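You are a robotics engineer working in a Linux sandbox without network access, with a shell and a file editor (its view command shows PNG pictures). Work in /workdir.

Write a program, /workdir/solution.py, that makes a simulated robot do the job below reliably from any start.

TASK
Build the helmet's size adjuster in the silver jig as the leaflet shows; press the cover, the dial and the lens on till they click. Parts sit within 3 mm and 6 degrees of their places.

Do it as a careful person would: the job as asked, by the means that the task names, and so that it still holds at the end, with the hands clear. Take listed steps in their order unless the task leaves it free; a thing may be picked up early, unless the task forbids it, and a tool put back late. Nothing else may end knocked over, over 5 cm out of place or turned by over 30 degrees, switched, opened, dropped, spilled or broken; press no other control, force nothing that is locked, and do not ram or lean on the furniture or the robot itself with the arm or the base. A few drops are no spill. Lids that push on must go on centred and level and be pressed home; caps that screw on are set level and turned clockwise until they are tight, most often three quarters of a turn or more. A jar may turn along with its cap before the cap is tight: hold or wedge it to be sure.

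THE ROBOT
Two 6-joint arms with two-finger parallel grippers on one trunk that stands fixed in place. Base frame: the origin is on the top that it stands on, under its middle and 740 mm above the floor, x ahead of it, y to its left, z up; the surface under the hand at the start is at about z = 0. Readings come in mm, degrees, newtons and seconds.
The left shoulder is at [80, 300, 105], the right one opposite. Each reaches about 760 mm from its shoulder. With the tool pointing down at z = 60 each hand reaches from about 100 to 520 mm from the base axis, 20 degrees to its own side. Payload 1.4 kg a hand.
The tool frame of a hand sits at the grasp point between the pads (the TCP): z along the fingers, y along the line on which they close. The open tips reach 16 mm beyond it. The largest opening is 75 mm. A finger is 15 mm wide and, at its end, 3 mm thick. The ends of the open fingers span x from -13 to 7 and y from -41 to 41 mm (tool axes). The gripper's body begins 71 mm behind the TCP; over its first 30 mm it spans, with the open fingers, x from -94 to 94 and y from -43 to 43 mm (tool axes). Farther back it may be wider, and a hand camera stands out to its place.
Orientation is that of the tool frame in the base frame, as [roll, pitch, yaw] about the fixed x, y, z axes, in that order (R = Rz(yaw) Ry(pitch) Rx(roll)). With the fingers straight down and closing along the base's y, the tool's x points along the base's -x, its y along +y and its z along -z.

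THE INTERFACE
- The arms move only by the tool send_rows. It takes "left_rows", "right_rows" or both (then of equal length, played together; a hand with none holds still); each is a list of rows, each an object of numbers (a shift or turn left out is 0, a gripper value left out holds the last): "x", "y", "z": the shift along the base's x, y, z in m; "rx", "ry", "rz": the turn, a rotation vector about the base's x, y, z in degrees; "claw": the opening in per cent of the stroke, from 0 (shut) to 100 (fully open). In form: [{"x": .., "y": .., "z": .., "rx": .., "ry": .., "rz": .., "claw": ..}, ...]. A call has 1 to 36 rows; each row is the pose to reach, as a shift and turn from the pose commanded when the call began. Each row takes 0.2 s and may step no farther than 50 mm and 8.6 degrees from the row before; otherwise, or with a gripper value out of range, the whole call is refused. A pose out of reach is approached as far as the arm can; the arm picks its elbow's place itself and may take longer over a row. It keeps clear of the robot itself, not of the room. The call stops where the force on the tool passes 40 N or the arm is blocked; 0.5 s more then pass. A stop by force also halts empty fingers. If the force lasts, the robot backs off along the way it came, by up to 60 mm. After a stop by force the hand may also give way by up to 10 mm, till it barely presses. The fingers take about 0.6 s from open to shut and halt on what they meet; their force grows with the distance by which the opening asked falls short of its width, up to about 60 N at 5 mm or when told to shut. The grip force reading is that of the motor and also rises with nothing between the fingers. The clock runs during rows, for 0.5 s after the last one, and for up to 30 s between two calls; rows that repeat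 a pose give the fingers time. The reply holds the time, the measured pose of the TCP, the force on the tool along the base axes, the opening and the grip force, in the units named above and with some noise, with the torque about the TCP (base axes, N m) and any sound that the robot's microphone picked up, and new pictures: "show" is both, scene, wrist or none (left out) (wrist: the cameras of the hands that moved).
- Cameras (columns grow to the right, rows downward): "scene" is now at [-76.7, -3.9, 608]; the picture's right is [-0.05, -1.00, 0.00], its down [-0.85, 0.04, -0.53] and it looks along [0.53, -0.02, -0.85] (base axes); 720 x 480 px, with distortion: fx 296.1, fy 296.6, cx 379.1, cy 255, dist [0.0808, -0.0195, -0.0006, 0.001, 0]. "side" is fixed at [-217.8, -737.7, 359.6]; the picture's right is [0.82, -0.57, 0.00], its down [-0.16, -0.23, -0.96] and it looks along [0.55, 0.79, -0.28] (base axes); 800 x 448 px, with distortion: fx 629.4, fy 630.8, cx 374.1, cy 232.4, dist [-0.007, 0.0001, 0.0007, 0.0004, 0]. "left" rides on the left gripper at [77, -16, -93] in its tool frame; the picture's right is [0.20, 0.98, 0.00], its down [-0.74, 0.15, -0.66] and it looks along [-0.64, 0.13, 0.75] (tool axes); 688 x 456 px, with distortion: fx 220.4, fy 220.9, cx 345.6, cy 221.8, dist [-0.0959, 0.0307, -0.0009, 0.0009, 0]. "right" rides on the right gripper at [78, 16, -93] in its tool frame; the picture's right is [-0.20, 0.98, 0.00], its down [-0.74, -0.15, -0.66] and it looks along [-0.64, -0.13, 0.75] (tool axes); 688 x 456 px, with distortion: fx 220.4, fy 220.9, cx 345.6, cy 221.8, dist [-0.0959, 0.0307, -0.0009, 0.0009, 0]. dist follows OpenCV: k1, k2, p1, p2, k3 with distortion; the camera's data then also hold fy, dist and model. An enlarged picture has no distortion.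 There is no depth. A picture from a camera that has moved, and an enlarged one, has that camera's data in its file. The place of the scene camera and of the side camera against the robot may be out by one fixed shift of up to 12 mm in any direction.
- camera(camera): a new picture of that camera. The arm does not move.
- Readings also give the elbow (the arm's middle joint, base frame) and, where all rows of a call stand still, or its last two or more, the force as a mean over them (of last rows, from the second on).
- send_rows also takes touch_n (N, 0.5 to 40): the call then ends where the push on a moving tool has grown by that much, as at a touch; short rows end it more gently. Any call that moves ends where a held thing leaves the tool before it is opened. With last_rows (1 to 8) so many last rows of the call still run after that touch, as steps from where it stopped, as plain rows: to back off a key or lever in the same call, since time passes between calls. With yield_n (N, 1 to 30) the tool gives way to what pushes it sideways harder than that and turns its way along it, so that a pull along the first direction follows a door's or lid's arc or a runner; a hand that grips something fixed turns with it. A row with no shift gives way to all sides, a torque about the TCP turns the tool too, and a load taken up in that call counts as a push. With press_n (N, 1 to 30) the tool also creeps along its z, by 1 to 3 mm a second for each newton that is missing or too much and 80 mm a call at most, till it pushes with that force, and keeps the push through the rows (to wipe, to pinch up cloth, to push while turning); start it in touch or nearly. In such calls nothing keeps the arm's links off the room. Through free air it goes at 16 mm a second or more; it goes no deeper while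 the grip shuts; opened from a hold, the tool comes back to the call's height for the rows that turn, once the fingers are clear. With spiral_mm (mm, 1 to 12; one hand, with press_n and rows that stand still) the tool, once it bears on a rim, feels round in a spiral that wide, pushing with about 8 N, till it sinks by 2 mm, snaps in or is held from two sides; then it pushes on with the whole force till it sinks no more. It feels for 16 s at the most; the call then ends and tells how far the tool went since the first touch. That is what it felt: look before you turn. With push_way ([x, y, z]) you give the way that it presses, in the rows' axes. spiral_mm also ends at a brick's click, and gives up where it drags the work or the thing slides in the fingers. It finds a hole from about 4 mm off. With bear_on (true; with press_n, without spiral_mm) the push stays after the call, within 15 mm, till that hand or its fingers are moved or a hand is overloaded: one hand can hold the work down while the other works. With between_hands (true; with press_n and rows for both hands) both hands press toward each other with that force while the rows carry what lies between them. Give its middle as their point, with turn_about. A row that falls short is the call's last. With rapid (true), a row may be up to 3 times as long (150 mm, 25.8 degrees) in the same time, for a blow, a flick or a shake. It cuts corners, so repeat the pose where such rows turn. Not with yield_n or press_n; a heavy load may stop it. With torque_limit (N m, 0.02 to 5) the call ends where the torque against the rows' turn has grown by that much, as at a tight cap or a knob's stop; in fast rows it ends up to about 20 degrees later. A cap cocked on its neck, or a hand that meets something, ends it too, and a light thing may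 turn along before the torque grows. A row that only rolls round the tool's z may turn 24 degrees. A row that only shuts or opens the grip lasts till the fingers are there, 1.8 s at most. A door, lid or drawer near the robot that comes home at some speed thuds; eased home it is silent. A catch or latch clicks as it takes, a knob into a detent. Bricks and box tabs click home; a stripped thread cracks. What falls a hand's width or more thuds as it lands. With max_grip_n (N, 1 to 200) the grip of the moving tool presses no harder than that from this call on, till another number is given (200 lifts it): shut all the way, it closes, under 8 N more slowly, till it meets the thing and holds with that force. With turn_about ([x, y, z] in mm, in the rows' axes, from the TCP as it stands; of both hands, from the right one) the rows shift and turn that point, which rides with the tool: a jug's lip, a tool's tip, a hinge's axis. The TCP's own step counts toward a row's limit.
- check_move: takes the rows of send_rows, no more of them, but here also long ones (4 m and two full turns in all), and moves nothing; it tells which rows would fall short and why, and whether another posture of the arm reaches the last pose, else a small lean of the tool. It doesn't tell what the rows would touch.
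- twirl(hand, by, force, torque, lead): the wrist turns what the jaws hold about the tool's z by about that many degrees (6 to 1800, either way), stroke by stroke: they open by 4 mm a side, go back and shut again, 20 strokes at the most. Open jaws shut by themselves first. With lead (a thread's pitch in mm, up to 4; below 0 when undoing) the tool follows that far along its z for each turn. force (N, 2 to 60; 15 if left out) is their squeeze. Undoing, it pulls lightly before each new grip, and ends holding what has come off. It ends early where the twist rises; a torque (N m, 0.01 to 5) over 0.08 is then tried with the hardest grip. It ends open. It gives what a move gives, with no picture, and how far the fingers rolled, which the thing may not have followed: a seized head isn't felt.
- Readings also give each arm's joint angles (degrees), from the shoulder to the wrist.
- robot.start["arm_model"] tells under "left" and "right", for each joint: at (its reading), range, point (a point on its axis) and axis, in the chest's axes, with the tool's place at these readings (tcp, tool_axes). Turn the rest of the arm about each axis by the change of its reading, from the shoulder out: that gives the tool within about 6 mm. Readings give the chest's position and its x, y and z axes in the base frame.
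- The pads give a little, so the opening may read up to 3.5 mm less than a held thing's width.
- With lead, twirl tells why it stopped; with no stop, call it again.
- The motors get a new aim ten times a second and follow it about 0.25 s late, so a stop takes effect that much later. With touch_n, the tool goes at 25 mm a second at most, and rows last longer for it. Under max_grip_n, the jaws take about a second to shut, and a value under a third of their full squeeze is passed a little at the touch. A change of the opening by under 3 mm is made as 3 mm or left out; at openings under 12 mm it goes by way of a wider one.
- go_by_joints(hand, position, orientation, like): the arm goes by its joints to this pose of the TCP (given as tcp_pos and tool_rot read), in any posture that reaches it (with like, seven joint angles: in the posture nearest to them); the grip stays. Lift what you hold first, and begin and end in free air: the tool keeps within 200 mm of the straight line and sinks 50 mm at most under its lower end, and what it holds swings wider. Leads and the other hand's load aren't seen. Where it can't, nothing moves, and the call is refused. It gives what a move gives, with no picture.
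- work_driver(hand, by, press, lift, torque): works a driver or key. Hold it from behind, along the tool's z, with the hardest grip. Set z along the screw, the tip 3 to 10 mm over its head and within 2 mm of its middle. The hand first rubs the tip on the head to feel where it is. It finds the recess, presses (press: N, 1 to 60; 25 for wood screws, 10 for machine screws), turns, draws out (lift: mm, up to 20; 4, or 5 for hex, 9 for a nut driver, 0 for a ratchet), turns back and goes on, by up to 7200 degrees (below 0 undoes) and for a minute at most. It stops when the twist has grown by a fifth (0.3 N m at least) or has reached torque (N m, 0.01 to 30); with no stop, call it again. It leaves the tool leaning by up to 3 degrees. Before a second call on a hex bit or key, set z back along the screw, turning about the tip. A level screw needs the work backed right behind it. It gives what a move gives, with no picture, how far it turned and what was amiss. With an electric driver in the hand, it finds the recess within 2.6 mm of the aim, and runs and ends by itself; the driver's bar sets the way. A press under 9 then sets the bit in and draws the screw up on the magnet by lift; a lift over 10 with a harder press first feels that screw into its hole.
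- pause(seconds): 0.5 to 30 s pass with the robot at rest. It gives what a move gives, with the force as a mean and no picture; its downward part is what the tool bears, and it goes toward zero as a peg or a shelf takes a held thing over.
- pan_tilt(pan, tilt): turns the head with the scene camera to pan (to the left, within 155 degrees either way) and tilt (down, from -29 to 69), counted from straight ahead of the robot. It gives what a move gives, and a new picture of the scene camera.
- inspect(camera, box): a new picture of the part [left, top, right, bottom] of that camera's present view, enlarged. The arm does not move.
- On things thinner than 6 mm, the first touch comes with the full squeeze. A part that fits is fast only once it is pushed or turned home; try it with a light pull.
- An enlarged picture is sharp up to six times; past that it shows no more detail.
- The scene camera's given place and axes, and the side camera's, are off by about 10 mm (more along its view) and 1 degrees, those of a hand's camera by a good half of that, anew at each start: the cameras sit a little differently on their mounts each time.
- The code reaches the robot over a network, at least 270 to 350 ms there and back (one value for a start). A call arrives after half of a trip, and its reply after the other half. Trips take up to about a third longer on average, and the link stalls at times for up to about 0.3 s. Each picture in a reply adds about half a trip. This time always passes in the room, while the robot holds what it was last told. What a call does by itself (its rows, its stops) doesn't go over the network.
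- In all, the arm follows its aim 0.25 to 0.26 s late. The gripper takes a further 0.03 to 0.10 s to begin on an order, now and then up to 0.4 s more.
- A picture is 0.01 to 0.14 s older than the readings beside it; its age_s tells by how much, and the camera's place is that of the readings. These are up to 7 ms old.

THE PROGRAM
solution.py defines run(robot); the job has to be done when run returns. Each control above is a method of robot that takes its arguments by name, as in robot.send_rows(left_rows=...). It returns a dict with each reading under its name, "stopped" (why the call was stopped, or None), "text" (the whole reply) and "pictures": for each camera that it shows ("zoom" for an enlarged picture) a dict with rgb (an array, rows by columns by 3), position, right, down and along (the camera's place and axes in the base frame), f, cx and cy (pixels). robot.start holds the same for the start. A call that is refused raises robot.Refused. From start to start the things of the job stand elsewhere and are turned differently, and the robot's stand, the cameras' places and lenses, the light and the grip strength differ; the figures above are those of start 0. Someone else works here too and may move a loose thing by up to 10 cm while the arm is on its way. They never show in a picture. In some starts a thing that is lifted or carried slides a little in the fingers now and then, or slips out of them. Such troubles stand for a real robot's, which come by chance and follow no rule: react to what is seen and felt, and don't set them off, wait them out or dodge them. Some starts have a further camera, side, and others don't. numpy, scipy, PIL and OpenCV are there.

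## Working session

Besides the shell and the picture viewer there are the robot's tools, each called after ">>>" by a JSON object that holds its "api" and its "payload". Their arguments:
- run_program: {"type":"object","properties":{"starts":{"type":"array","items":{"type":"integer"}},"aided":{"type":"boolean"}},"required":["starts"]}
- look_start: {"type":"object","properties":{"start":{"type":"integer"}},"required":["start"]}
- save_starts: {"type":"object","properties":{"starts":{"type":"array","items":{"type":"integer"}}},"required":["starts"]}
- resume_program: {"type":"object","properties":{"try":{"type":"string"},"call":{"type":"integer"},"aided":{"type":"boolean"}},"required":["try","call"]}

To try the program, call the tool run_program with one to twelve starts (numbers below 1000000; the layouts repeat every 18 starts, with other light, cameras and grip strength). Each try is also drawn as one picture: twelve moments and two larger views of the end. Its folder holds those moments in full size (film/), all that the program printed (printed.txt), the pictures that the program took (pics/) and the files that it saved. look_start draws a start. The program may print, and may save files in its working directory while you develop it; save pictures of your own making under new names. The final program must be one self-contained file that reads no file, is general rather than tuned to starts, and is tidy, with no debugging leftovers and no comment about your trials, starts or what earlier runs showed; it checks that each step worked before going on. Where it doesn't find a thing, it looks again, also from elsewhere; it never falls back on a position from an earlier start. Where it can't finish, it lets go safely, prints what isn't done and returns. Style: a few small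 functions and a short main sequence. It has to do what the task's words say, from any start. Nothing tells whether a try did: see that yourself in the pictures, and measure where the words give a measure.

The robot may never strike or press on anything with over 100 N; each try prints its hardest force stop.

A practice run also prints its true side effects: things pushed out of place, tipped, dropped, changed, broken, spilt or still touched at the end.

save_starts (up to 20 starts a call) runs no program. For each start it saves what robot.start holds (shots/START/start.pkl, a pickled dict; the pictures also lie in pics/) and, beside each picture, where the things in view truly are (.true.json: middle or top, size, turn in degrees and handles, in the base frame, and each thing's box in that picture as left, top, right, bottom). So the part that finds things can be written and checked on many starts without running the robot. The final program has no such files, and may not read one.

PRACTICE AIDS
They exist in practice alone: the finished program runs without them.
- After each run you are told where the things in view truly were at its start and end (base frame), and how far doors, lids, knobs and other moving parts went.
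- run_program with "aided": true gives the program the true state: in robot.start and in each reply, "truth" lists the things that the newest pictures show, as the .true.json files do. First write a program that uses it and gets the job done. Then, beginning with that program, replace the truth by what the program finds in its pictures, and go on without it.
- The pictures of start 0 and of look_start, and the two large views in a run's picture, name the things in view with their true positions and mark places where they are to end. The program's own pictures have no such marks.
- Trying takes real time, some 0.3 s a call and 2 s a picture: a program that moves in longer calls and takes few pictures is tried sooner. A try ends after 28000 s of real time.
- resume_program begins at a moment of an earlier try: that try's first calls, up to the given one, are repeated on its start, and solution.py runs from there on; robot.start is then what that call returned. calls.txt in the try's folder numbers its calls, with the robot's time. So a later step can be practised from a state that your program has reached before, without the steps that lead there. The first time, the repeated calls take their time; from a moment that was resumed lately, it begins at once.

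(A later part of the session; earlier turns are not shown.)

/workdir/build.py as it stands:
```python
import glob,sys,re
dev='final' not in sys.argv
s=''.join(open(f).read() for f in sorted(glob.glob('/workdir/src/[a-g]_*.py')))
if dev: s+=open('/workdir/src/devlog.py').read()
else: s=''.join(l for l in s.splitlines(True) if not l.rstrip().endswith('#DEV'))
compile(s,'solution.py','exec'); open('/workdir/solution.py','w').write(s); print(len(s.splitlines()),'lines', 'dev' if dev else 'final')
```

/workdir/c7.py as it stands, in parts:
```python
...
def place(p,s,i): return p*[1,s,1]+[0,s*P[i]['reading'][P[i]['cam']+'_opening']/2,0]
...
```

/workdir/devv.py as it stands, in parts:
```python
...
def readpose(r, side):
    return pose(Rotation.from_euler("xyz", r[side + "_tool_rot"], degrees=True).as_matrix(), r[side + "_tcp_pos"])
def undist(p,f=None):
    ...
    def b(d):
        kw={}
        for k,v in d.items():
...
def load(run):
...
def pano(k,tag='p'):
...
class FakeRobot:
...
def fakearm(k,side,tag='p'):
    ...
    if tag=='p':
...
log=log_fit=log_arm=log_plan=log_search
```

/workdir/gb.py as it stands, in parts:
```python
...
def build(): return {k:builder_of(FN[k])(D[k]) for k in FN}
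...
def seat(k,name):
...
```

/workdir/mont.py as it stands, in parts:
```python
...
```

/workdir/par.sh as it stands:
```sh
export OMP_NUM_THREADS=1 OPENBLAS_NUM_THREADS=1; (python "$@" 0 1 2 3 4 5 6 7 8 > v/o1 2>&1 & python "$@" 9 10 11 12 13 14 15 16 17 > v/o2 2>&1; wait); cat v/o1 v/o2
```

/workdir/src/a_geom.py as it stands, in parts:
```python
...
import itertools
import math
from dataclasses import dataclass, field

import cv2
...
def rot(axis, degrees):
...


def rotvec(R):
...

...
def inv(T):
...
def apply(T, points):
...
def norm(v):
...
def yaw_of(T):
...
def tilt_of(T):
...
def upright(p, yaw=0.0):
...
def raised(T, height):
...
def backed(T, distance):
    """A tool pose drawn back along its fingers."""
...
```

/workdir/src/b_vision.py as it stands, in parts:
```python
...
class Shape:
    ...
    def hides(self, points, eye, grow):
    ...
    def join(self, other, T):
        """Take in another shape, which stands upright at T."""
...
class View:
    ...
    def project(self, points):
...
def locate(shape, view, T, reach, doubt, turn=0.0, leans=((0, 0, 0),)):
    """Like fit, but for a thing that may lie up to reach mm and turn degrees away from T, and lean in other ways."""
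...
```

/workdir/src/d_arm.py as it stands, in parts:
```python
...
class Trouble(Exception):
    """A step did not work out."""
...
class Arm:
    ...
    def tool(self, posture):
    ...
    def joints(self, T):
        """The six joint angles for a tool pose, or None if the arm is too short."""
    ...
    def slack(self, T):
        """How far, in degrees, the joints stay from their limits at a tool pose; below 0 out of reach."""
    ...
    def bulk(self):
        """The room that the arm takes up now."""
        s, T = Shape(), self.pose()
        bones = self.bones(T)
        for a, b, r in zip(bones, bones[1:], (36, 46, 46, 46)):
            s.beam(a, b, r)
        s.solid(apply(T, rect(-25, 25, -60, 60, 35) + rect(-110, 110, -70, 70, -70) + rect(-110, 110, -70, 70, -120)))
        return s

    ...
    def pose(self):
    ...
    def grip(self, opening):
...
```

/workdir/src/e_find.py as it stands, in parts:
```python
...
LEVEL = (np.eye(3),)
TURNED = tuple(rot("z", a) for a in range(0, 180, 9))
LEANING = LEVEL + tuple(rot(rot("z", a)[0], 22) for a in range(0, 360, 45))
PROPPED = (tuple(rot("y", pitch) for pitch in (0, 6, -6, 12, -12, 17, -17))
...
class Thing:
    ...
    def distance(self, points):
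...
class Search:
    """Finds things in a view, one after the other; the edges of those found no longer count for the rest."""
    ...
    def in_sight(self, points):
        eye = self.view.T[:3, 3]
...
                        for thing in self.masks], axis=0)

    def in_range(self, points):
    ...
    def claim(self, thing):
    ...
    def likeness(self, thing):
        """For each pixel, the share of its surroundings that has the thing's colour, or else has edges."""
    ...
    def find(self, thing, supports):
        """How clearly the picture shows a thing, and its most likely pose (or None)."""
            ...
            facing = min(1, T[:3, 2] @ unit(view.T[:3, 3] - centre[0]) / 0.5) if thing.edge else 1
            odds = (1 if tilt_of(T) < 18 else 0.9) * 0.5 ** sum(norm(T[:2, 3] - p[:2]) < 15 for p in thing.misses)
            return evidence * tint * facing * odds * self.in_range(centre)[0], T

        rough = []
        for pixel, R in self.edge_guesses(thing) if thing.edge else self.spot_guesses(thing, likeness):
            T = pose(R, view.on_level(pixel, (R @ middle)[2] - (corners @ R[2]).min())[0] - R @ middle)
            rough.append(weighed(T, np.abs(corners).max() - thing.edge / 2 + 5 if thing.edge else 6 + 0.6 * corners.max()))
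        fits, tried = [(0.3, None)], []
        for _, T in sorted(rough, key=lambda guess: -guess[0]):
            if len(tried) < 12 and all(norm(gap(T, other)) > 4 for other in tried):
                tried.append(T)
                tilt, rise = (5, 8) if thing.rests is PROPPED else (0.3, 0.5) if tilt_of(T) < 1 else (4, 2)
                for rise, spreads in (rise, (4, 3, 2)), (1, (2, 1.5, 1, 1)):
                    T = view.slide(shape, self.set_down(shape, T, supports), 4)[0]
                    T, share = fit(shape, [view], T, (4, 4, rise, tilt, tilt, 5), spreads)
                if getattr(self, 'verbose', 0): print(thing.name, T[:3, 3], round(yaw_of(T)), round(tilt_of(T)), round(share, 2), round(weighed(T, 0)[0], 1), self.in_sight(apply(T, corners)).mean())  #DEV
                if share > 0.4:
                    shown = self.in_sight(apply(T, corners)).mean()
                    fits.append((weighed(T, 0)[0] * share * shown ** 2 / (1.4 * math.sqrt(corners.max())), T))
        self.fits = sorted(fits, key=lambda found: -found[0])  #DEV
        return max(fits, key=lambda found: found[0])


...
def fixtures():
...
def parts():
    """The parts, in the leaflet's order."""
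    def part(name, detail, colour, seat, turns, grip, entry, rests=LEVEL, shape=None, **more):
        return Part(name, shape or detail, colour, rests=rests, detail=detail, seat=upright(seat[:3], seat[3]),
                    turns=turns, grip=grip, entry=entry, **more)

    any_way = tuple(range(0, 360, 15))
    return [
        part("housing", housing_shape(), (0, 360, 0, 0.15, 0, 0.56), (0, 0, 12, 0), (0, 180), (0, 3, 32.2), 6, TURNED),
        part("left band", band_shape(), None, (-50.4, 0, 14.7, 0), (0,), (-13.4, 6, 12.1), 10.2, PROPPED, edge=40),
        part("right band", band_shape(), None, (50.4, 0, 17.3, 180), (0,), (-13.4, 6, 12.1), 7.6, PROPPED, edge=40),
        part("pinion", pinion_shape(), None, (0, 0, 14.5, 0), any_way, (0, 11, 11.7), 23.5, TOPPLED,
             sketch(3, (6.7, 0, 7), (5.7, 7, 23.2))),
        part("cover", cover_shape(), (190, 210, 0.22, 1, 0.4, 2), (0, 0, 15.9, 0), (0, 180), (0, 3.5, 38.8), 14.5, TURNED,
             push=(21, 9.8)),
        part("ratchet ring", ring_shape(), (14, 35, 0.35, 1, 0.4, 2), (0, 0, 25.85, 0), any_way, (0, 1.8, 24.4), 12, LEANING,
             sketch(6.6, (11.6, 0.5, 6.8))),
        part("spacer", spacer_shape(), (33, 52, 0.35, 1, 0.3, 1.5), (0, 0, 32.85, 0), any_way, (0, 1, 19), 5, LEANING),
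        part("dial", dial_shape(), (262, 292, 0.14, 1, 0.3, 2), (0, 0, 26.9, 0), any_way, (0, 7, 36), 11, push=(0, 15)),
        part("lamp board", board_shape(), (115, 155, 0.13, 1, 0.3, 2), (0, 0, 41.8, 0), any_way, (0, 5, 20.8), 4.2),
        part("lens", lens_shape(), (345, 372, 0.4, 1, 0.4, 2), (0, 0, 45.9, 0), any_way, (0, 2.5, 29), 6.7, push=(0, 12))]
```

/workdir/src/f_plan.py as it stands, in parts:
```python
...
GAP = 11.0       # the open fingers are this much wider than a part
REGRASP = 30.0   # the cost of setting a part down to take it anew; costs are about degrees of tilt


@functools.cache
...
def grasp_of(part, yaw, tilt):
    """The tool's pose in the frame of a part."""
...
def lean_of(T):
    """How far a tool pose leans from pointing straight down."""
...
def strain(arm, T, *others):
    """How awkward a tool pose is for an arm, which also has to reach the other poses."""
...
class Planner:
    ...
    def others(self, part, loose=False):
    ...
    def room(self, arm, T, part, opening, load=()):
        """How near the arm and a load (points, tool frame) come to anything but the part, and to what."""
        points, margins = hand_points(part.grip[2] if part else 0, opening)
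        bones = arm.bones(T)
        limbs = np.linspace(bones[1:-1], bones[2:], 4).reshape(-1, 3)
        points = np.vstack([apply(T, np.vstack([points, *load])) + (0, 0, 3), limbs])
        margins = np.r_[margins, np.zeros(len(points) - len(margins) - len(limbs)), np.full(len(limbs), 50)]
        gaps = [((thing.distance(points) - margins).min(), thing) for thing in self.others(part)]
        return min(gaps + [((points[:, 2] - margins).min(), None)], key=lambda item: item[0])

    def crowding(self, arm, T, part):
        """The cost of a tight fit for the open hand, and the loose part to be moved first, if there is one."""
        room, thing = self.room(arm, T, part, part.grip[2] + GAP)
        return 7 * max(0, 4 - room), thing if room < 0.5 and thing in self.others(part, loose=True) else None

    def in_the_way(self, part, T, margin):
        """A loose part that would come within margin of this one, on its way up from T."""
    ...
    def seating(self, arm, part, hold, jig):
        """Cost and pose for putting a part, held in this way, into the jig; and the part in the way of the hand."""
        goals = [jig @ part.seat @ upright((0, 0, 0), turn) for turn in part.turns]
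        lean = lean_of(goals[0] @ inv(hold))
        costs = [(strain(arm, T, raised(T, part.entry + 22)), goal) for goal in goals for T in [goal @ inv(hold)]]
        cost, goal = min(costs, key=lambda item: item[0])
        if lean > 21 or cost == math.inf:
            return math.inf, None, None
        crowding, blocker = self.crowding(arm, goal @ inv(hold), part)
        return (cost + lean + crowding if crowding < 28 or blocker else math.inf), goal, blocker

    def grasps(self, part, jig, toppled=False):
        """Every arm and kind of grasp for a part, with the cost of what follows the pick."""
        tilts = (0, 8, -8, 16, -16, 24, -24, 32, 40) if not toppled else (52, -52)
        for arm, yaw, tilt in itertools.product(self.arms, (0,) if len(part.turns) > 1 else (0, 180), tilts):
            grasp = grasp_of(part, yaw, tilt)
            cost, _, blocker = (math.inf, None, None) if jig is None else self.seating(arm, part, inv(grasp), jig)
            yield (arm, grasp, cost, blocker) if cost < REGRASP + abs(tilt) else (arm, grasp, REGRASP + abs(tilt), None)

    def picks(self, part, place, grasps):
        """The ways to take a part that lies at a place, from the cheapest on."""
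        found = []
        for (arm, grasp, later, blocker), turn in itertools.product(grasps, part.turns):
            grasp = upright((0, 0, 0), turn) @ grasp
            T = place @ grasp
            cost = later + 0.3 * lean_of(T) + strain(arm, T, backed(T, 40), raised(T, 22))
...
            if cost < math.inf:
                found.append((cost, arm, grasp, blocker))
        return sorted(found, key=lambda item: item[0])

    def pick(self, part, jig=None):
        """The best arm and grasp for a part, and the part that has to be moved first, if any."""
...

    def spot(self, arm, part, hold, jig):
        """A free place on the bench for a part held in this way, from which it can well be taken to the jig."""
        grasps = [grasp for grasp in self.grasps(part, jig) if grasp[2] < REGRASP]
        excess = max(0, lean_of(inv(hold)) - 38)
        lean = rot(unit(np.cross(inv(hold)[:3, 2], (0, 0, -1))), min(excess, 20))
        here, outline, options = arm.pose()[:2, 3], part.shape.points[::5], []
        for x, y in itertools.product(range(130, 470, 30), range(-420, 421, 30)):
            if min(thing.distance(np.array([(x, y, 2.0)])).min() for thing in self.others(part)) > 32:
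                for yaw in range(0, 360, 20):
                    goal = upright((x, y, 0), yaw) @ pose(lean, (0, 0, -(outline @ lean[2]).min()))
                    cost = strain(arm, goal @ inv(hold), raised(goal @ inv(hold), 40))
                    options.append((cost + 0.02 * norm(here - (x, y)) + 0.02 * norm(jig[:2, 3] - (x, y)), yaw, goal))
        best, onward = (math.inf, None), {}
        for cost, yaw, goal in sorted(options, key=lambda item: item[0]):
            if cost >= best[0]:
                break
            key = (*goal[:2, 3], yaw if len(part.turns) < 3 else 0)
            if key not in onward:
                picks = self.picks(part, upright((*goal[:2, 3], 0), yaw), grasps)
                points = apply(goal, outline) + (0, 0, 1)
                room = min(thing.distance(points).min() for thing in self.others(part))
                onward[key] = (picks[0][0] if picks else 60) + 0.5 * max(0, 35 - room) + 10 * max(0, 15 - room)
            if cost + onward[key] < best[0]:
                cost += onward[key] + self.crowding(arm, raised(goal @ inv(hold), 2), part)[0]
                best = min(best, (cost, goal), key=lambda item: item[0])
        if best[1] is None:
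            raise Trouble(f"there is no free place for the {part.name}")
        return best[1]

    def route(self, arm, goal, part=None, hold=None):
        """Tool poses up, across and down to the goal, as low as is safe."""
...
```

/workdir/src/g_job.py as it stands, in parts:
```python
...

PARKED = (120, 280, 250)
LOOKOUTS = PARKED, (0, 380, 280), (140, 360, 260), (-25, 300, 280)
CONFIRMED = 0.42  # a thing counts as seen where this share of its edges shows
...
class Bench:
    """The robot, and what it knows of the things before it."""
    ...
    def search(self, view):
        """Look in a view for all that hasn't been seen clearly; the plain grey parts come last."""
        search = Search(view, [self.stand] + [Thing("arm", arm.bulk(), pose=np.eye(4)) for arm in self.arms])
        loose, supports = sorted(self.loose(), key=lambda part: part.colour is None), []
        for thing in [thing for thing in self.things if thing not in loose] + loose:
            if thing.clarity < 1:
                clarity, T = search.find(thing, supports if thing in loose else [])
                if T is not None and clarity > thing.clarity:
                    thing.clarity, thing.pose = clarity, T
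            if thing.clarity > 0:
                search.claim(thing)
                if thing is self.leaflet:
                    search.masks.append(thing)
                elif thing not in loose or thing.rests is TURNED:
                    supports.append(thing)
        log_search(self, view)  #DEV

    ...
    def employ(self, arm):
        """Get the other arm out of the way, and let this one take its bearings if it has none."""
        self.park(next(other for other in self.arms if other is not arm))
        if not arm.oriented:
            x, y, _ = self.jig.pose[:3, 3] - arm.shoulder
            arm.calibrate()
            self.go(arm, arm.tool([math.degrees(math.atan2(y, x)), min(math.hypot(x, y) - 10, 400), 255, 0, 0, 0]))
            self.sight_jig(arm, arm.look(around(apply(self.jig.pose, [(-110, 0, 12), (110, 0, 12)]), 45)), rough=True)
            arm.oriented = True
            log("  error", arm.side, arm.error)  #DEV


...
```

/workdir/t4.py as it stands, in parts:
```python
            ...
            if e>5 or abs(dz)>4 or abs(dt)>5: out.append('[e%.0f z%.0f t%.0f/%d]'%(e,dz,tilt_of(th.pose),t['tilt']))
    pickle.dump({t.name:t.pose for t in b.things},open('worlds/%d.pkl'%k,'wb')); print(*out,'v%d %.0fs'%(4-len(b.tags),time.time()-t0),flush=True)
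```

```bash
cd /workdir && python - <<'E'
s=open('src/e_find.py').read()
s=s.replace('''        return ~np.any([thing.shape.hides(*(apply(inv(thing.pose), p) for p in (points + (0, 0, 6), eye)), -12)
                        for thing in self.masks], axis=0)''','''        return ~np.any([shape.hides(apply(inv(T), points + (0, 0, 6)), apply(inv(T), eye), grow)
                        for shape, T, grow in self.masks], axis=0)''')
s=s.replace("1.4 * math.sqrt","1.15 * math.sqrt").replace("[(0.3, None)]","[(0.35, None)]")
open('src/e_find.py','w').write(s)
s=open('src/g_job.py').read()
s=s.replace('''[self.stand] + [Thing("arm", arm.bulk(), pose=np.eye(4)) for arm in self.arms])''','''[(self.stand.shape, np.eye(4), -20)] + [(arm.bulk(), np.eye(4), 0) for arm in self.arms])''')
s=s.replace("search.masks.append(thing)","search.masks.append((thing.shape, thing.pose, 0))")
open('src/g_job.py','w').write(s)
s=open('src/d_arm.py').read()
s=s.replace("(36, 46, 46, 46)","(30, 46, 46, 46)")
open('src/d_arm.py','w').write(s)
E
export OMP_NUM_THREADS=1; (python t4.py 2 6 11 > v/o1 & python t4.py 5 13 14 > v/o2; wait); cat v/o1 v/o2
cat > t7.py <<'E'
# offline planner test
from devv import *
for k in map(int,sys.argv[1:]):
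    r=FakeRobot(k); r.pan_tilt=lambda **kw:None; b=Bench(r); W=pickle.load(open('worlds/%d.pkl'%k,'rb'))
    for t in b.things: t.pose=W[t.name]
    def put(arm,T):
        arm.reply=dict(arm.reply); arm.reply[arm.side+'_tcp_pos']=T[:3,3]; arm.reply[arm.side+'_tool_rot']=Rotation.from_matrix(T[:3,:3]).as_euler('xyz',degrees=True)
    for a in b.arms: put(a,a.tool([120*a.sign,280,250,0,0,0]))
    P,J=b.planner,b.jig.pose; out=[]; t0=time.time(); rooms=[]
    try:
      for part in b.parts:
        for _ in range(4):
            bl=P.in_the_way(part,part.pose,0) or P.in_the_way(part,raised(J@part.seat,-5),5) or P.pick(part,J)[2]
            m=bl or part; arm,g,_=P.pick(m,J); c=P.cost; T=m.pose@g
            P.route(arm,backed(T,35)); rooms.append(P.route_room)
            s='%s:%s c%.0f l%.0f r%.0f'%(m.name.split()[-1][:3],arm.side[0],c,lean_of(T),P.room(arm,T,m,m.grip[2]+GAP)[0]); put(arm,raised(T,28))
            cost,goal,b2=P.seating(arm,m,inv(g),J)
            if m is not part or cost==math.inf or b2:
                goal=P.spot(arm,m,inv(g),J); P.route(arm,raised(goal@g,28),m,inv(g)); rooms.append(P.route_room)
                m.pose=upright((*goal[:2,3],0),yaw_of(goal)); out.append(s+' ->(%.0f,%.0f l%.0f)'%(*goal[:2,3],lean_of(goal@g))); put(arm,backed(goal@g,32))
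            else:
                P.route(arm,raised(goal@g,30),m,inv(g)); rooms.append(P.route_room)
                m.pose=goal; m.fitted=True; out.append(s+('>l%.0f'%lean_of(goal@g) if lean_of(goal@g)>1 else '')); put(arm,backed(goal@g,32)); break
        else: out.append('FAILED')
    except Trouble as e: out.append(str(e))
    print(k,' | '.join(out),'minroom %.0f'%min(rooms),'%.0fs'%(time.time()-t0),flush=True)
E
bash par.sh t7.py
```

```text
2 UNCLEAR lea 5.2 jig 4.0 tra 2.6 tra 5.8 hou 3.1 ban 2.5 ban 0.8 [e9 z22 t18/0] pin 2.6 cov 1.4 rin 7.8 spa 2.4 dia 6.2 boa 4.9 len 4.9 v2 20s
6 UNCLEAR lea 5.5 jig 3.7 tra 4.7 tra 5.6 hou 0.0 ban 2.2 ban 1.5 pin 2.6 cov 3.8 rin 7.4 spa 2.9 dia 5.3 boa 5.4 len 4.7 v2 19s
11 UNCLEAR lea 5.6 jig 4.2 tra 5.6 tra 4.7 hou 3.6 ban 2.8 [e4 z8 t3/0] ban 2.5 pin 0.9 cov 5.7 rin 5.5 spa 2.3 dia 5.8 boa 7.3 len 5.9 v2 21s
5 lea 4.7 jig 3.9 tra 4.6 tra 5.6 hou 3.2 ban 2.7 [e3 z6 t0/0] ban 1.1 pin 2.1 cov 4.8 rin 3.6 spa 1.3 dia 5.5 boa 6.3 len 5.1 v1 16s
13 lea 5.6 jig 3.6 tra 5.0 tra 4.0 hou 3.5 ban 2.2 ban 2.0 pin 3.1 cov 5.2 rin 3.7 spa 2.3 dia 1.3 boa 7.3 len 5.0 v1 16s
14 lea 4.6 jig 4.0 tra 5.2 tra 5.6 hou 2.6 ban 2.6 ban 2.3 pin 2.7 cov 4.6 rin 3.3 spa 1.1 dia 5.4 boa 6.4 len 6.3 v1 18s
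0 hou:l c25 l0 r2 | ban:l c5 l1 r10 | ban:r c39 l53 r5>l16 | pin:l c14 l0 r14 | cov:l c66 l24 r4 ->(220,0 l24) | cov:r c5 l0 r6 | rin:r c6 l3 r5 | spa:r c12 l2 r3 | dia:r c5 l0 r7 | boa:r c7 l0 r8 | len:r c15 l0 r5 minroom -50 8s
1 hou:l c18 l8 r6>l8 | ban:l c32 l1 r8 ->(190,30 l0) | ban:l c4 l0 r9 | ban:l c16 l6 r11>l8 | pin:r c6 l0 r8 | cov:l c66 l24 r6 ->(220,60 l24) | cov:l c4 l0 r6 | rin:r c16 l0 r3 | spa:r c15 l0 r3 | dia:r c8 l0 r10 | boa:r c6 l0 r6 | len:r c8 l0 r5 minroom -50 9s
2 hou:l c7 l0 r6 | ban:l c33 l0 r8 ->(280,330 l0) | ban:l c6 l0 r9 | ban:l c38 l18 r8 ->(190,30 l0) | ban:r c7 l0 r9 | pin:r c13 l0 r14 | cov:l c5 l0 r6 | rin:r c11 l5 r4 | spa:r c19 l3 r3 | dia:l c3 l0 r11 | boa:l c7 l0 r8 | len:l c10 l0 r5 minroom -50 10s
3 pin:l c5 l0 r12 ->(250,120 l0) | hou:l c17 l8 r6>l8 | ban:l c6 l1 r9 | ban:l c6 l1 r11 | pin:l c2 l0 r14 | cov:l c6 l1 r6 | rin:r c11 l4 r4 | spa:r c10 l3 r4 | dia:r c9 l0 r10 | boa:l c6 l0 r7 | len:r c15 l0 r5 minroom -50 4s
4 hou:l c5 l0 r6 | ban:l c34 l5 r11 ->(340,90 l0) | ban:l c4 l0 r9 | ban:l c33 l5 r9 ->(340,90 l0) | ban:l c7 l0 r9 | pin:l c3 l0 r7 | cov:l c147 l24 r-8 ->(190,210 l24) | cov:l c52 l16 r7 ->(190,210 l16) | cov:l c52 l16 r7 ->(190,210 l16) | cov:l c52 l16 r7 ->(190,210 l16) | FAILED | rin:r c3 l3 r4 | spa:r c12 l2 r3 | dia:l c2 l0 r11 | boa:r c3 l0 r8 | len:r c3 l0 r5 minroom -50 16s
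5 hou:l c7 l0 r7 | ban:l c18 l8 r15>l8 | ban:l c10 l1 r12 | pin:l c7 l0 r14 | cov:l c3 l1 r6 | rin:r c24 l8 r7>l16 | spa:r c14 l4 r3 | dia:r c9 l0 r10 | boa:r c13 l0 r8 | len:r c12 l0 r5 minroom -50 3s
Traceback (most recent call last):
  File "/workdir/t7.py", line 13, in <module>
    bl=P.in_the_way(part,part.pose,0) or P.in_the_way(part,raised(J@part.seat,-5),5) or P.pick(part,J)[2]
       ~~~~~~~~~~~~^^^^^^^^^^^^^^^^^^
  File "/workdir/src/f_plan.py", line 66, in in_the_way
    points = np.vstack([apply(raised(T, height), part.shape.points[::4]) for height in (5, 10, 15)])
                              ~~~~~~^^^^^^^^^^^
  File "/workdir/src/a_geom.py", line 71, in raised
    return moved(T, (0, 0, height))
  File "/workdir/src/a_geom.py", line 42, in moved
    return pose(rot(step[3:], 1) @ T[:3, :3], T[:3, 3] + step[:3])
                                   ~^^^^^^^^
TypeError: 'NoneType' object is not subscriptable
9 hou:l c13 l0 r7 | ban:l c49 l3 r9 ->(250,150 l8) | ban:l c6 l0 r9 | ban:l c45 l4 r15 ->(190,90 l8) | ban:r c6 l0 r9 | pin:r c4 l0 r14 | cov:r c5 l0 r6 | rin:r c5 l2 r4 | spa:r c17 l3 r2 | dia:r c4 l0 r9 | boa:r c5 l0 r7 | len:r c4 l0 r5 minroom -50 9s
10 hou:l c5 l0 r6 | ban:l c35 l14 r5 ->(340,60 l0) | ban:l c4 l0 r9 | ban:l c5 l1 r7 | pin:r c4 l1 r14 | cov:r c34 l16 r3>l16 | rin:r c3 l3 r5 | spa:r c11 l3 r3 | dia:r c4 l0 r10 | boa:r c5 l0 r8 | len:r c4 l0 r4 minroom -50 6s
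11 hou:l c74 l24 r5 ->(130,0 l24) | hou:r c3 l0 r6 | ban:l c33 l3 r17 ->(130,60 l0) | ban:r c6 l0 r9 | ban:r c11 l5 r3 | pin:r c98 l43 r5 ->(280,-300 l38) | pin:r c2 l0 r14 | cov:l c52 l16 r6 ->(160,90 l16) | cov:r c5 l0 r6 | rin:r c11 l24 r6 | spa:r c6 l0 r4 | dia:r c2 l0 r10 | boa:r c2 l0 r8 | len:r c4 l0 r5 minroom -50 13s
12 hou:l c12 l0 r4 | ban:r c19 l6 r16>l8 | ban:l c16 l7 r12>l8 | pin:r c6 l1 r14 | cov:l c62 l15 r5 ->(280,210 l16) | cov:l c4 l0 r6 | rin:r c7 l3 r5 | spa:r c15 l0 r3 | dia:r c5 l0 r10 | boa:r c5 l0 r8 | len:r c8 l0 r5 minroom -50 6s
13 hou:l c8 l0 r6 | ban:l c63 l24 r7 ->(190,210 l24) | ban:l c8 l0 r9 | ban:l c32 l3 r5 ->(160,120 l0) | ban:r c6 l0 r9 | pin:r c1 l0 r14 | cov:r c4 l0 r6 | rin:r c1 l2 r4 | spa:r c10 l2 r3 | dia:r c1 l0 r9 | boa:r c3 l0 r8 | len:r c2 l0 r5 minroom -50 9s
14 hou:r c5 l0 r6 | ban:r c8 l6 r14 | ban:l c33 l5 r9 ->(250,60 l0) | ban:r c5 l0 r9 | pin:r c6 l0 r14 | cov:r c27 l15 r5>l16 | rin:r c4 l3 r4 | spa:r c5 l1 r4 | dia:r c2 l0 r10 | boa:r c3 l0 r8 | len:r c5 l0 r5 minroom -50 7s
15 hou:l c7 l0 r6 | ban:r c66 l27 r7 ->(130,-90 l24) | ban:l c6 l0 r9 | ban:r c6 l3 r16 | pin:r c7 l0 r14 | cov:l c5 l0 r6 | rin:r c7 l3 r4 | spa:r c16 l3 r3 | dia:r c5 l0 r10 | boa:r c8 l0 r8 | len:l c12 l0 r5 minroom -50 6s
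16 hou:r c86 l40 r6 ->(190,60 l38) | hou:l c4 l0 r6 | ban:l c8 l8 r16 | ban:l c9 l2 r10 | pin:r c7 l1 r7 | cov:l c4 l1 r5 | rin:r c9 l4 r4 | spa:r c4 l2 r4 | dia:r c5 l0 r10 | boa:r c5 l0 r7 | len:r c6 l0 r4 minroom -50 5s
17 hou:r c6 l0 r7 | pin:r c8 l0 r8 ->(250,-120 l0) | ban:l c7 l2 r9 | ban:l c37 l8 r9 ->(190,60 l0) | ban:r c6 l0 r9 | pin:r c3 l0 r14 | cov:l c18 l8 r6>l8 | rin:r c14 l22 r4 | spa:r c14 l2 r3 | dia:l c9 l0 r10 | boa:r c4 l0 r8 | len:r c5 l0 r5 minroom -50 8s
```

```bash
cd /workdir && python - <<'E'
s=open('src/g_job.py').read()
s=s.replace('''PARKED = (120, 280, 250)
LOOKOUTS = PARKED, (0, 380, 280), (140, 360, 260), (-25, 300, 280)''','''PARKED = (120, 280, 180)  # swing outward, radius and height of the wrist
LOOKOUTS = PARKED, (0, 380, 175), (140, 380, 170), (-25, 300, 180)''')
s=s.replace("- 10, 400), 255, 0, 0, 0]))","- 10, 400), 150, 0, 0, 0]))")
open('src/g_job.py','w').write(s)
s=open('src/f_plan.py').read()
s=s.replace('''        return 7 * max(0, 4 - room), thing if room < 0.5 and thing in self.others(part, loose=True) else None
''','''        return (25, thing) if room < 0.5 and thing in self.others(part, loose=True) else (7 * max(0, 4 - room), None)
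''')
s=s.replace("if crowding < 28 or blocker else math.inf","if crowding < 28 else math.inf")
s=s.replace("if cost < REGRASP + abs(tilt) else","if cost < REGRASP + abs(tilt) + 25 * bool(blocker) else")
open('src/f_plan.py','w').write(s)
s=open('t7.py').read()
s=s.replace("280,250,","280,180,")
open('t7.py','w').write(s)
E
cat > t6.py <<'E'
from devv import *
k=6;v=pano(k,'s'); F=fixtures();P=parts(); T,sh=locate(F[0].shape,v,np.eye(4),50,(12,12,15,.7,.7,1),2); v.T=inv(T)@v.T
S=Search(v,[(F[0].shape,np.eye(4),-20)]+[(fakearm(k,s,'s').bulk(),np.eye(4),0) for s in ('left','right')]); S.claim(F[0]); S.verbose=1
p=np.array([[86,452,5.]]); print(S.in_range(p), S.at(S.hsv,v.project(p)[0]), S.at(S.likeness(P[0]),v.project(p)[0]))
print(S.find(P[0],[]))
k=4
r=FakeRobot(k); r.pan_tilt=lambda **kw:None; b=Bench(r); W=pickle.load(open('worlds/%d.pkl'%k,'rb'))
for t in b.things: t.pose=W[t.name]
J=b.jig.pose
for p in b.parts[:4]: p.pose=J@p.seat; p.fitted=True
c=b.parts[4]
for a in b.arms:
  for tilt in 0,8,16,-8,-16:
    g=grasp_of(c,0,tilt)
    for t in c.turns:
        T=J@c.seat@upright((0,0,0),t)@g
        if a.slack(T)>0: r=b.planner.room(a,T,c,50); print(a.side,tilt,t,a.joints(T),r[0],r[1] and r[1].name)
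E
python t6.py
```

```text
[ True] [[213.41   0.05   0.08]] [1.]
housing [  9.17 574.6   -0.05] 27 0 0.37 2.3 1.0
housing [ -5.87 566.98  -0.01] 27 0 0.37 2.3 1.0
housing [ 8.68 40.58 -0.29] 146 0 0.3 1.0 0.8888888888888888
housing [19.22 29.95  0.  ] 154 0 0.29 1.2 0.8472222222222222
housing [ 9.75 50.4  -0.04] 81 0 0.19 0.4 0.7777777777777778
housing [14.3  49.92 -0.08] 75 0 0.2 0.6 0.7777777777777778
housing [  2.65 571.37  -0.11] 27 0 0.37 2.3 1.0
housing [22.04 49.38 -0.2 ] 52 0 0.16 0.2 0.7777777777777778
housing [  8.83 574.44  -0.05] 27 0 0.37 2.3 1.0
housing [ 14.75 577.37   0.  ] 27 0 0.37 2.3 1.0
housing [-10.54 555.54  -0.04] 150 0 0.06 0.1 1.0
housing [  8.05 573.99   0.01] 27 0 0.37 2.3 1.0
(0.35, None)
left 0 0 [-61.67  26.08  93.    60.93  -0.   -28.32] 4.299999999999976 housing
left 8 0 [-59.7   19.2  101.67  52.21  -4.03 -30.05] 4.299999999999919 housing
left 16 0 [-57.44  12.85 109.97  43.59  -8.53 -31.53] 4.299999999999976 housing
left -8 0 [-63.36  33.35  83.63  70.17   3.58 -26.41] 4.299999999999976 housing
left -16 0 [-64.79  41.15  73.65  79.74   6.74 -24.34] 4.299999999999976 housing
right 0 180 [63.05 29.95 87.15 62.89 -0.   26.96] 4.299999999999976 housing
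right 8 180 [61.26 22.85 96.6  53.53  3.84 28.51] 4.299999999999976 housing
right 16 180 [ 59.21  16.34 105.53  44.3    8.11  29.81] 4.299999999999976 housing
right -8 180 [64.6  37.58 76.78 72.87 -3.42 25.2 ] 4.299999999999976 housing
right -16 180 [65.91 45.95 65.35 83.37 -6.46 23.27] 4.299999999999976 housing
```

```bash
cd /workdir && python - <<'E'
s=open('src/f_plan.py').read()
a=s.index('    def picks('); b=s.index('    def spot(')
s=s[:a]+'''    def best_pick(self, part, place, grasps):
        """Cost, arm, grasp and the part in the way, for the best way to take a part that lies at a place."""
        options, best = [], (math.inf, None, None, None)
        for (arm, grasp, later, blocker), turn in itertools.product(grasps, part.turns):
            grasp = upright((0, 0, 0), turn) @ grasp
            T = place @ grasp
            cost = later + 0.3 * lean_of(T) + strain(arm, T, backed(T, 40), raised(T, 22))
            cost += sum(25 for other, R in part.attempts if other is arm and norm(rotvec(R.T @ T[:3, :3])) < 20)
            options.append((cost, arm, grasp, blocker))
        for cost, arm, grasp, blocker in sorted(options, key=FIRST):
            if cost < best[0]:
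                crowding, neighbour = self.crowding(arm, place @ grasp, part)
                best = min(best, (cost + crowding, arm, grasp, neighbour or blocker), key=FIRST)
        return best

    def pick(self, part, jig):
        """The best arm and grasp for a part, and the part that has to be moved first, if any."""
        cost, *choice = self.best_pick(part, part.pose, list(self.grasps(part, jig, tilt_of(part.pose) > 70)))
        if cost == math.inf:
            raise Trouble(f"the {part.name} is out of reach")
        self.cost = cost  #DEV
        return choice

'''+s[b:]
s=s.replace('''                picks = self.picks(part, upright((*goal[:2, 3], 0), yaw), grasps)
                points = apply(goal, outline) + (0, 0, 1)
                room = min(thing.distance(points).min() for thing in self.others(part))
                onward[key] = (picks[0][0] if picks else 60) + 0.5 * max(0, 35 - room) + 10 * max(0, 15 - room)
''','''                room = min(thing.distance(apply(goal, outline) + (0, 0, 1)).min() for thing in self.others(part))
                onward[key] = 0.5 * max(0, 35 - room) + 10 * max(0, 15 - room)
                if cost + onward[key] < best[0]:
                    onward[key] += min(60, self.best_pick(part, upright((*goal[:2, 3], 0), yaw), grasps)[0])
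''')
s=s.replace("key=lambda item: item[0]","key=FIRST")
s=s.replace("costs are about degrees of tilt\n","costs are about degrees of tilt\nFIRST = operator.itemgetter(0)\n")
s=s.replace("(math.inf, None, None) if jig is None else self.seating","self.seating")
open('src/f_plan.py','w').write(s)
s=open('src/a_geom.py').read()
s=s.replace("import math\n","import math\nimport operator\n")
open('src/a_geom.py','w').write(s)
s=open('src/e_find.py').read()
s=s.replace('''TURNED = tuple(rot("z", a) for a in range(0, 180, 9))\n''','')
s=s.replace("6, TURNED),","6, edge=25),").replace("14.5, TURNED,","14.5, edge=25,")
open('src/e_find.py','w').write(s)
s=open('src/g_job.py').read()
s=s.replace("thing.rests is TURNED","thing.edge and thing.colour")
open('src/g_job.py','w').write(s)
E
bash par.sh t4.py; bash par.sh t7.py
```

```text
0 lea 5.0 jig 3.8 tra 5.3 tra 4.9 hou 1.9 ban 2.8 ban 1.9 pin 2.9 cov 4.0 rin 7.1 spa 2.1 dia 6.4 boa 7.4 len 5.4 v1 15s
1 lea 5.2 jig 4.0 tra 5.8 tra 5.2 hou 3.8 ban 3.0 ban 3.0 pin 3.1 cov 4.8 rin 8.7 spa 1.6 dia 6.8 boa 5.4 len 5.4 v1 17s
2 UNCLEAR lea 5.2 jig 4.0 tra 2.6 tra 5.8 hou 3.3 ban 2.5 ban 0.8 [e9 z22 t18/0] pin 2.6 cov 1.4 rin 7.8 spa 2.4 dia 6.2 boa 4.9 len 4.9 v2 21s
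3 lea 5.8 jig 3.8 tra 4.2 tra 5.3 hou 3.3 ban 2.7 ban 2.7 pin 2.4 cov 4.9 rin 5.5 spa 2.3 dia 6.3 boa 4.5 len 5.8 v1 16s
4 lea 5.7 jig 3.8 tra 3.6 tra 3.8 hou 2.7 ban 2.3 ban 2.1 pin 1.7 cov 5.0 rin 3.4 spa 2.4 dia 6.0 boa 6.8 len 5.6 v1 17s
5 lea 4.7 jig 3.9 tra 4.6 tra 5.6 hou 3.3 ban 2.7 [e3 z6 t0/0] ban 1.1 pin 2.1 cov 4.7 rin 3.6 spa 1.3 dia 5.5 boa 6.3 len 5.1 v1 16s
6 lea 5.5 jig 3.7 tra 4.7 tra 5.6 hou 2.9 ban 2.2 ban 1.5 pin 2.6 cov 3.8 rin 7.4 spa 2.9 dia 5.3 boa 5.4 len 4.7 v2 19s
7 lea 5.4 jig 3.8 tra 4.1 tra 5.3 hou 2.7 ban 2.2 ban 1.8 pin 1.5 cov 4.7 rin 8.0 spa 2.4 dia 5.5 boa 8.2 len 5.8 v1 16s
8 lea 4.8 jig 3.9 tra 3.9 tra 5.4 hou 3.4 ban 2.0 [e6 z3 t8/7] ban 1.7 pin 2.0 cov 5.3 rin 8.6 spa 1.4 dia 5.2 boa 8.0 len 5.0 v1 15s
9 lea 5.4 jig 4.0 tra 5.1 tra 4.9 hou 3.2 ban 1.8 ban 1.9 pin 2.0 cov 4.8 rin 3.3 spa 2.0 dia 5.5 boa 5.2 len 5.2 v1 15s
10 lea 5.7 jig 3.4 tra 3.9 tra 3.8 hou 3.5 ban 3.0 ban 1.3 pin 2.5 cov 6.0 rin 3.8 spa 2.5 dia 6.2 boa 8.0 len 4.9 v1 17s
11 UNCLEAR lea 5.6 jig 4.2 tra 5.6 tra 4.7 hou 3.6 ban 2.8 [e4 z8 t3/0] ban 2.5 pin 0.9 cov 5.7 rin 5.5 spa 2.3 dia 5.8 boa 7.3 len 5.9 v2 21s
12 lea 4.9 jig 3.8 tra 5.8 tra 5.0 hou 3.4 ban 2.5 [e4 z8 t3/0] ban 2.4 pin 2.0 cov 4.7 rin 2.5 spa 2.1 dia 6.1 boa 6.7 len 6.4 v1 16s
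13 lea 5.6 jig 3.6 tra 5.0 tra 4.0 hou 2.4 ban 2.2 ban 2.0 pin 3.1 cov 5.2 rin 3.7 spa 2.3 dia 1.3 boa 7.3 len 5.0 v1 16s
14 lea 4.6 jig 4.0 tra 5.2 tra 5.6 hou 2.6 ban 2.6 ban 2.3 pin 2.7 cov 4.5 rin 3.3 spa 1.1 dia 5.4 boa 6.4 len 6.3 v1 18s
15 lea 2.7 jig 3.8 tra 5.5 tra 4.8 hou 3.3 ban 1.8 ban 1.7 pin 2.9 cov 5.2 rin 3.0 spa 1.9 dia 5.4 boa 7.7 len 5.8 v1 15s
16 lea 4.5 jig 3.7 tra 5.2 tra 4.9 hou 3.5 ban 3.4 ban 2.0 pin 2.1 cov 4.7 rin 6.2 spa 2.5 dia 6.2 boa 4.4 len 5.6 v1 16s
17 lea 5.4 jig 4.1 tra 5.8 tra 5.4 hou 3.0 ban 2.3 ban 1.5 pin 2.2 cov 2.2 rin 5.5 spa 2.0 dia 6.6 boa 6.4 len 4.5 v1 16s
0 hou:l c24 l0 r2 | ban:l c5 l1 r10 | ban:r c39 l53 r5>l16 | pin:l c14 l0 r14 | cov:l c66 l24 r4 ->(220,0 l24) | cov:r c5 l0 r6 | rin:r c6 l3 r5 | spa:r c12 l2 r3 | dia:r c5 l0 r7 | boa:r c7 l0 r8 | len:r c15 l0 r5 minroom 22 8s
1 hou:l c18 l8 r6>l8 | ban:l c32 l1 r8 ->(190,30 l0) | ban:l c4 l0 r9 | ban:l c16 l6 r11>l8 | pin:r c6 l0 r8 | cov:l c66 l24 r6 ->(220,60 l24) | cov:l c4 l0 r6 | rin:r c16 l0 r3 | spa:r c15 l0 r3 | dia:r c8 l0 r10 | boa:r c6 l0 r6 | len:r c8 l0 r5 minroom 24 8s
2 hou:l c7 l0 r6 | ban:l c33 l0 r8 ->(280,330 l0) | ban:l c6 l0 r9 | ban:l c38 l18 r8 ->(190,30 l0) | ban:r c7 l0 r9 | pin:r c13 l0 r14 | cov:l c5 l0 r6 | rin:r c11 l5 r4 | spa:r c19 l3 r3 | dia:l c3 l0 r11 | boa:l c7 l0 r8 | len:l c10 l0 r5 minroom 23 8s
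3 pin:l c5 l0 r12 ->(250,120 l0) | hou:l c17 l8 r6>l8 | ban:l c6 l1 r10 | ban:l c6 l1 r11 | pin:l c2 l0 r14 | cov:l c6 l1 r6 | rin:r c11 l4 r4 | spa:r c10 l3 r4 | dia:r c9 l0 r10 | boa:l c6 l0 r7 | len:r c15 l0 r5 minroom 23 4s
4 hou:l c5 l0 r6 | ban:l c34 l5 r11 ->(340,90 l0) | ban:l c4 l0 r9 | ban:l c33 l5 r9 ->(340,90 l0) | ban:l c7 l0 r9 | pin:l c3 l0 r7 | cov:l c147 l24 r-8 ->(190,240 l24) | cov:l c6 l0 r6 | rin:r c3 l3 r4 | spa:r c12 l2 r3 | dia:l c2 l0 r11 | boa:r c3 l0 r8 | len:r c3 l0 r5 minroom 18 9s
5 hou:l c7 l0 r7 | ban:l c18 l8 r15>l8 | ban:l c10 l1 r12 | pin:l c7 l0 r14 | cov:l c3 l1 r6 | rin:r c24 l8 r7>l16 | spa:r c14 l4 r3 | dia:r c9 l0 r10 | boa:r c13 l0 r8 | len:r c12 l0 r5 minroom 22 3s
6 hou:l c15 l8 r4>l8 | ban:l c12 l16 r10 | ban:l c10 l13 r7 | pin:l c4 l0 r14 | cov:l c6 l0 r5 | rin:r c15 l4 r4 | spa:r c22 l0 r3 | dia:l c6 l0 r9 | boa:l c2 l0 r7 | len:l c4 l0 r5 minroom 23 3s
7 pin:l c4 l0 r9 ->(250,120 l0) | hou:l c4 l0 r6 | ban:l c5 l3 r9 | ban:l c10 l5 r13 | pin:l c2 l0 r14 | cov:l c6 l0 r5 | rin:r c11 l4 r4 | spa:r c14 l3 r3 | dia:r c13 l0 r5 | boa:r c15 l0 r8 | len:l c7 l0 r5 minroom 15 4s
8 hou:r c5 l0 r6 | ban:l c22 l0 r17>l8 | ban:l c28 l19 r15>l16 | pin:r c5 l0 r13 | cov:r c9 l0 r6 | rin:r c6 l3 r5 | spa:r c16 l4 r3 | dia:r c3 l0 r10 | boa:r c7 l0 r8 | len:r c4 l0 r4 minroom 22 2s
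9 hou:l c13 l0 r6 | ban:l c49 l3 r9 ->(250,150 l8) | ban:l c6 l0 r9 | ban:l c45 l4 r15 ->(190,90 l8) | ban:r c6 l0 r9 | pin:r c4 l0 r14 | cov:r c5 l0 r6 | rin:r c5 l2 r4 | spa:r c17 l3 r2 | dia:r c4 l0 r9 | boa:r c5 l0 r7 | len:r c4 l0 r5 minroom 22 7s
10 hou:l c5 l0 r6 | ban:l c35 l14 r5 ->(340,60 l0) | ban:l c4 l0 r9 | ban:l c6 l1 r13 | pin:r c4 l1 r14 | cov:r c33 l16 r3>l16 | rin:r c3 l3 r5 | spa:r c11 l3 r3 | dia:r c4 l0 r10 | boa:r c5 l0 r8 | len:r c4 l0 r4 minroom 24 5s
11 hou:l c74 l24 r5 ->(130,0 l24) | hou:r c3 l0 r6 | ban:l c33 l3 r17 ->(130,60 l0) | ban:r c6 l0 r9 | ban:r c11 l5 r3 | pin:r c98 l43 r5 ->(280,-300 l38) | pin:r c2 l0 r14 | cov:l c52 l16 r6 ->(160,90 l16) | cov:r c5 l0 r6 | rin:r c11 l24 r6 | spa:r c6 l0 r4 | dia:r c2 l0 r10 | boa:r c2 l0 r8 | len:r c4 l0 r5 minroom 3 11s
12 hou:l c12 l0 r4 | ban:r c19 l6 r16>l8 | ban:l c16 l7 r12>l8 | pin:r c6 l1 r14 | cov:l c62 l15 r5 ->(280,210 l16) | cov:l c4 l0 r6 | rin:r c7 l3 r5 | spa:r c15 l0 r3 | dia:r c5 l0 r10 | boa:r c5 l0 r8 | len:r c8 l0 r5 minroom 22 5s
13 hou:l c8 l0 r6 | ban:l c63 l24 r7 ->(190,210 l24) | ban:l c8 l0 r9 | ban:l c32 l3 r5 ->(160,120 l0) | ban:r c6 l0 r9 | pin:r c1 l0 r14 | cov:r c4 l0 r6 | rin:r c1 l2 r4 | spa:r c10 l2 r3 | dia:r c1 l0 r9 | boa:r c3 l0 r8 | len:r c2 l0 r5 minroom 5 8s
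14 hou:r c5 l0 r6 | ban:r c8 l6 r14 | ban:l c33 l5 r9 ->(250,60 l0) | ban:r c5 l0 r9 | pin:r c6 l0 r14 | cov:r c27 l15 r5>l16 | rin:r c4 l3 r4 | spa:r c5 l1 r4 | dia:r c2 l0 r10 | boa:r c3 l0 r8 | len:r c5 l0 r5 minroom 23 5s
15 hou:l c7 l0 r6 | ban:r c66 l27 r8 ->(130,-90 l24) | ban:l c6 l0 r9 | ban:r c6 l3 r16 | pin:r c7 l0 r14 | cov:l c5 l0 r6 | rin:r c7 l3 r4 | spa:r c16 l3 r3 | dia:r c5 l0 r10 | boa:r c8 l0 r8 | len:l c12 l0 r5 minroom 23 5s
16 hou:r c86 l40 r6 ->(190,60 l38) | hou:l c4 l0 r6 | ban:l c8 l8 r16 | ban:l c9 l2 r10 | pin:r c7 l1 r7 | cov:l c4 l1 r5 | rin:r c9 l4 r4 | spa:r c4 l2 r4 | dia:r c5 l0 r10 | boa:r c5 l0 r7 | len:r c6 l0 r4 minroom 22 4s
17 hou:r c6 l0 r7 | pin:r c8 l0 r8 ->(250,-120 l0) | ban:l c7 l2 r9 | ban:l c37 l8 r9 ->(190,60 l0) | ban:r c6 l0 r9 | pin:r c3 l0 r14 | cov:l c18 l8 r6>l8 | rin:r c14 l22 r4 | spa:r c14 l2 r3 | dia:l c9 l0 r10 | boa:r c4 l0 r8 | len:r c5 l0 r5 minroom 22 7s
```

```bash
cd /workdir && python build.py
```

```text
1478 lines dev
```

>>> {"api": "run_program", "payload": {"starts": [39]}}

```text
start 39: the program ran to its end; ended at 750 s after 449 calls; force stops 0; side effects: none; picture: runs/011_start39/film.png
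truly, at the start (base frame, mm): adjuster housing middle [446.0, 44.0, 13.0], turned 96.0 degrees; toothed band middle [213.0, 195.0, 7.0], turned -128.0 degrees; toothed band middle [328.0, 425.0, 10.0], turned 179.0 degrees; pinion middle [323.0, 54.0, 24.0], turned 148.0 degrees; ratchet ring middle [415.0, -180.0, 10.0], turned -87.0 degrees; brass spacer middle [405.0, -280.0, 17.0], turned -90.0 degrees; lamp board middle [159.0, -110.0, 5.0], turned 172.0 degrees; adjuster cover middle [430.0, 221.0, 5.0], turned 26.0 degrees; ribbed dial middle [307.0, -128.0, 10.0], turned 119.0 degrees; lamp lens middle [454.0, -64.0, 6.0], turned 17.0 degrees; leaflet middle [616.0, 42.0, 133.0], turned -86.0 degrees
truly, at the end (base frame, mm): adjuster housing middle [340.0, 60.0, 25.0], turned 90.0 degrees; toothed band middle [341.0, 111.0, 22.0], turned -90.0 degrees; toothed band middle [341.0, 10.0, 25.0], turned 90.0 degrees; pinion middle [341.0, 61.0, 27.0], turned 64.0 degrees; ratchet ring middle [341.0, 61.0, 30.0], turned -18.0 degrees; brass spacer middle [341.0, 61.0, 36.0], turned -13.0 degrees; lamp board middle [340.0, 61.0, 47.0], turned -175.0 degrees; adjuster cover middle [340.0, 60.0, 21.0], turned -90.0 degrees; ribbed dial middle [340.0, 60.0, 36.0], turned 39.0 degrees; lamp lens middle [340.0, 60.0, 52.0], turned 177.0 degrees
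The size adjuster is built.
```

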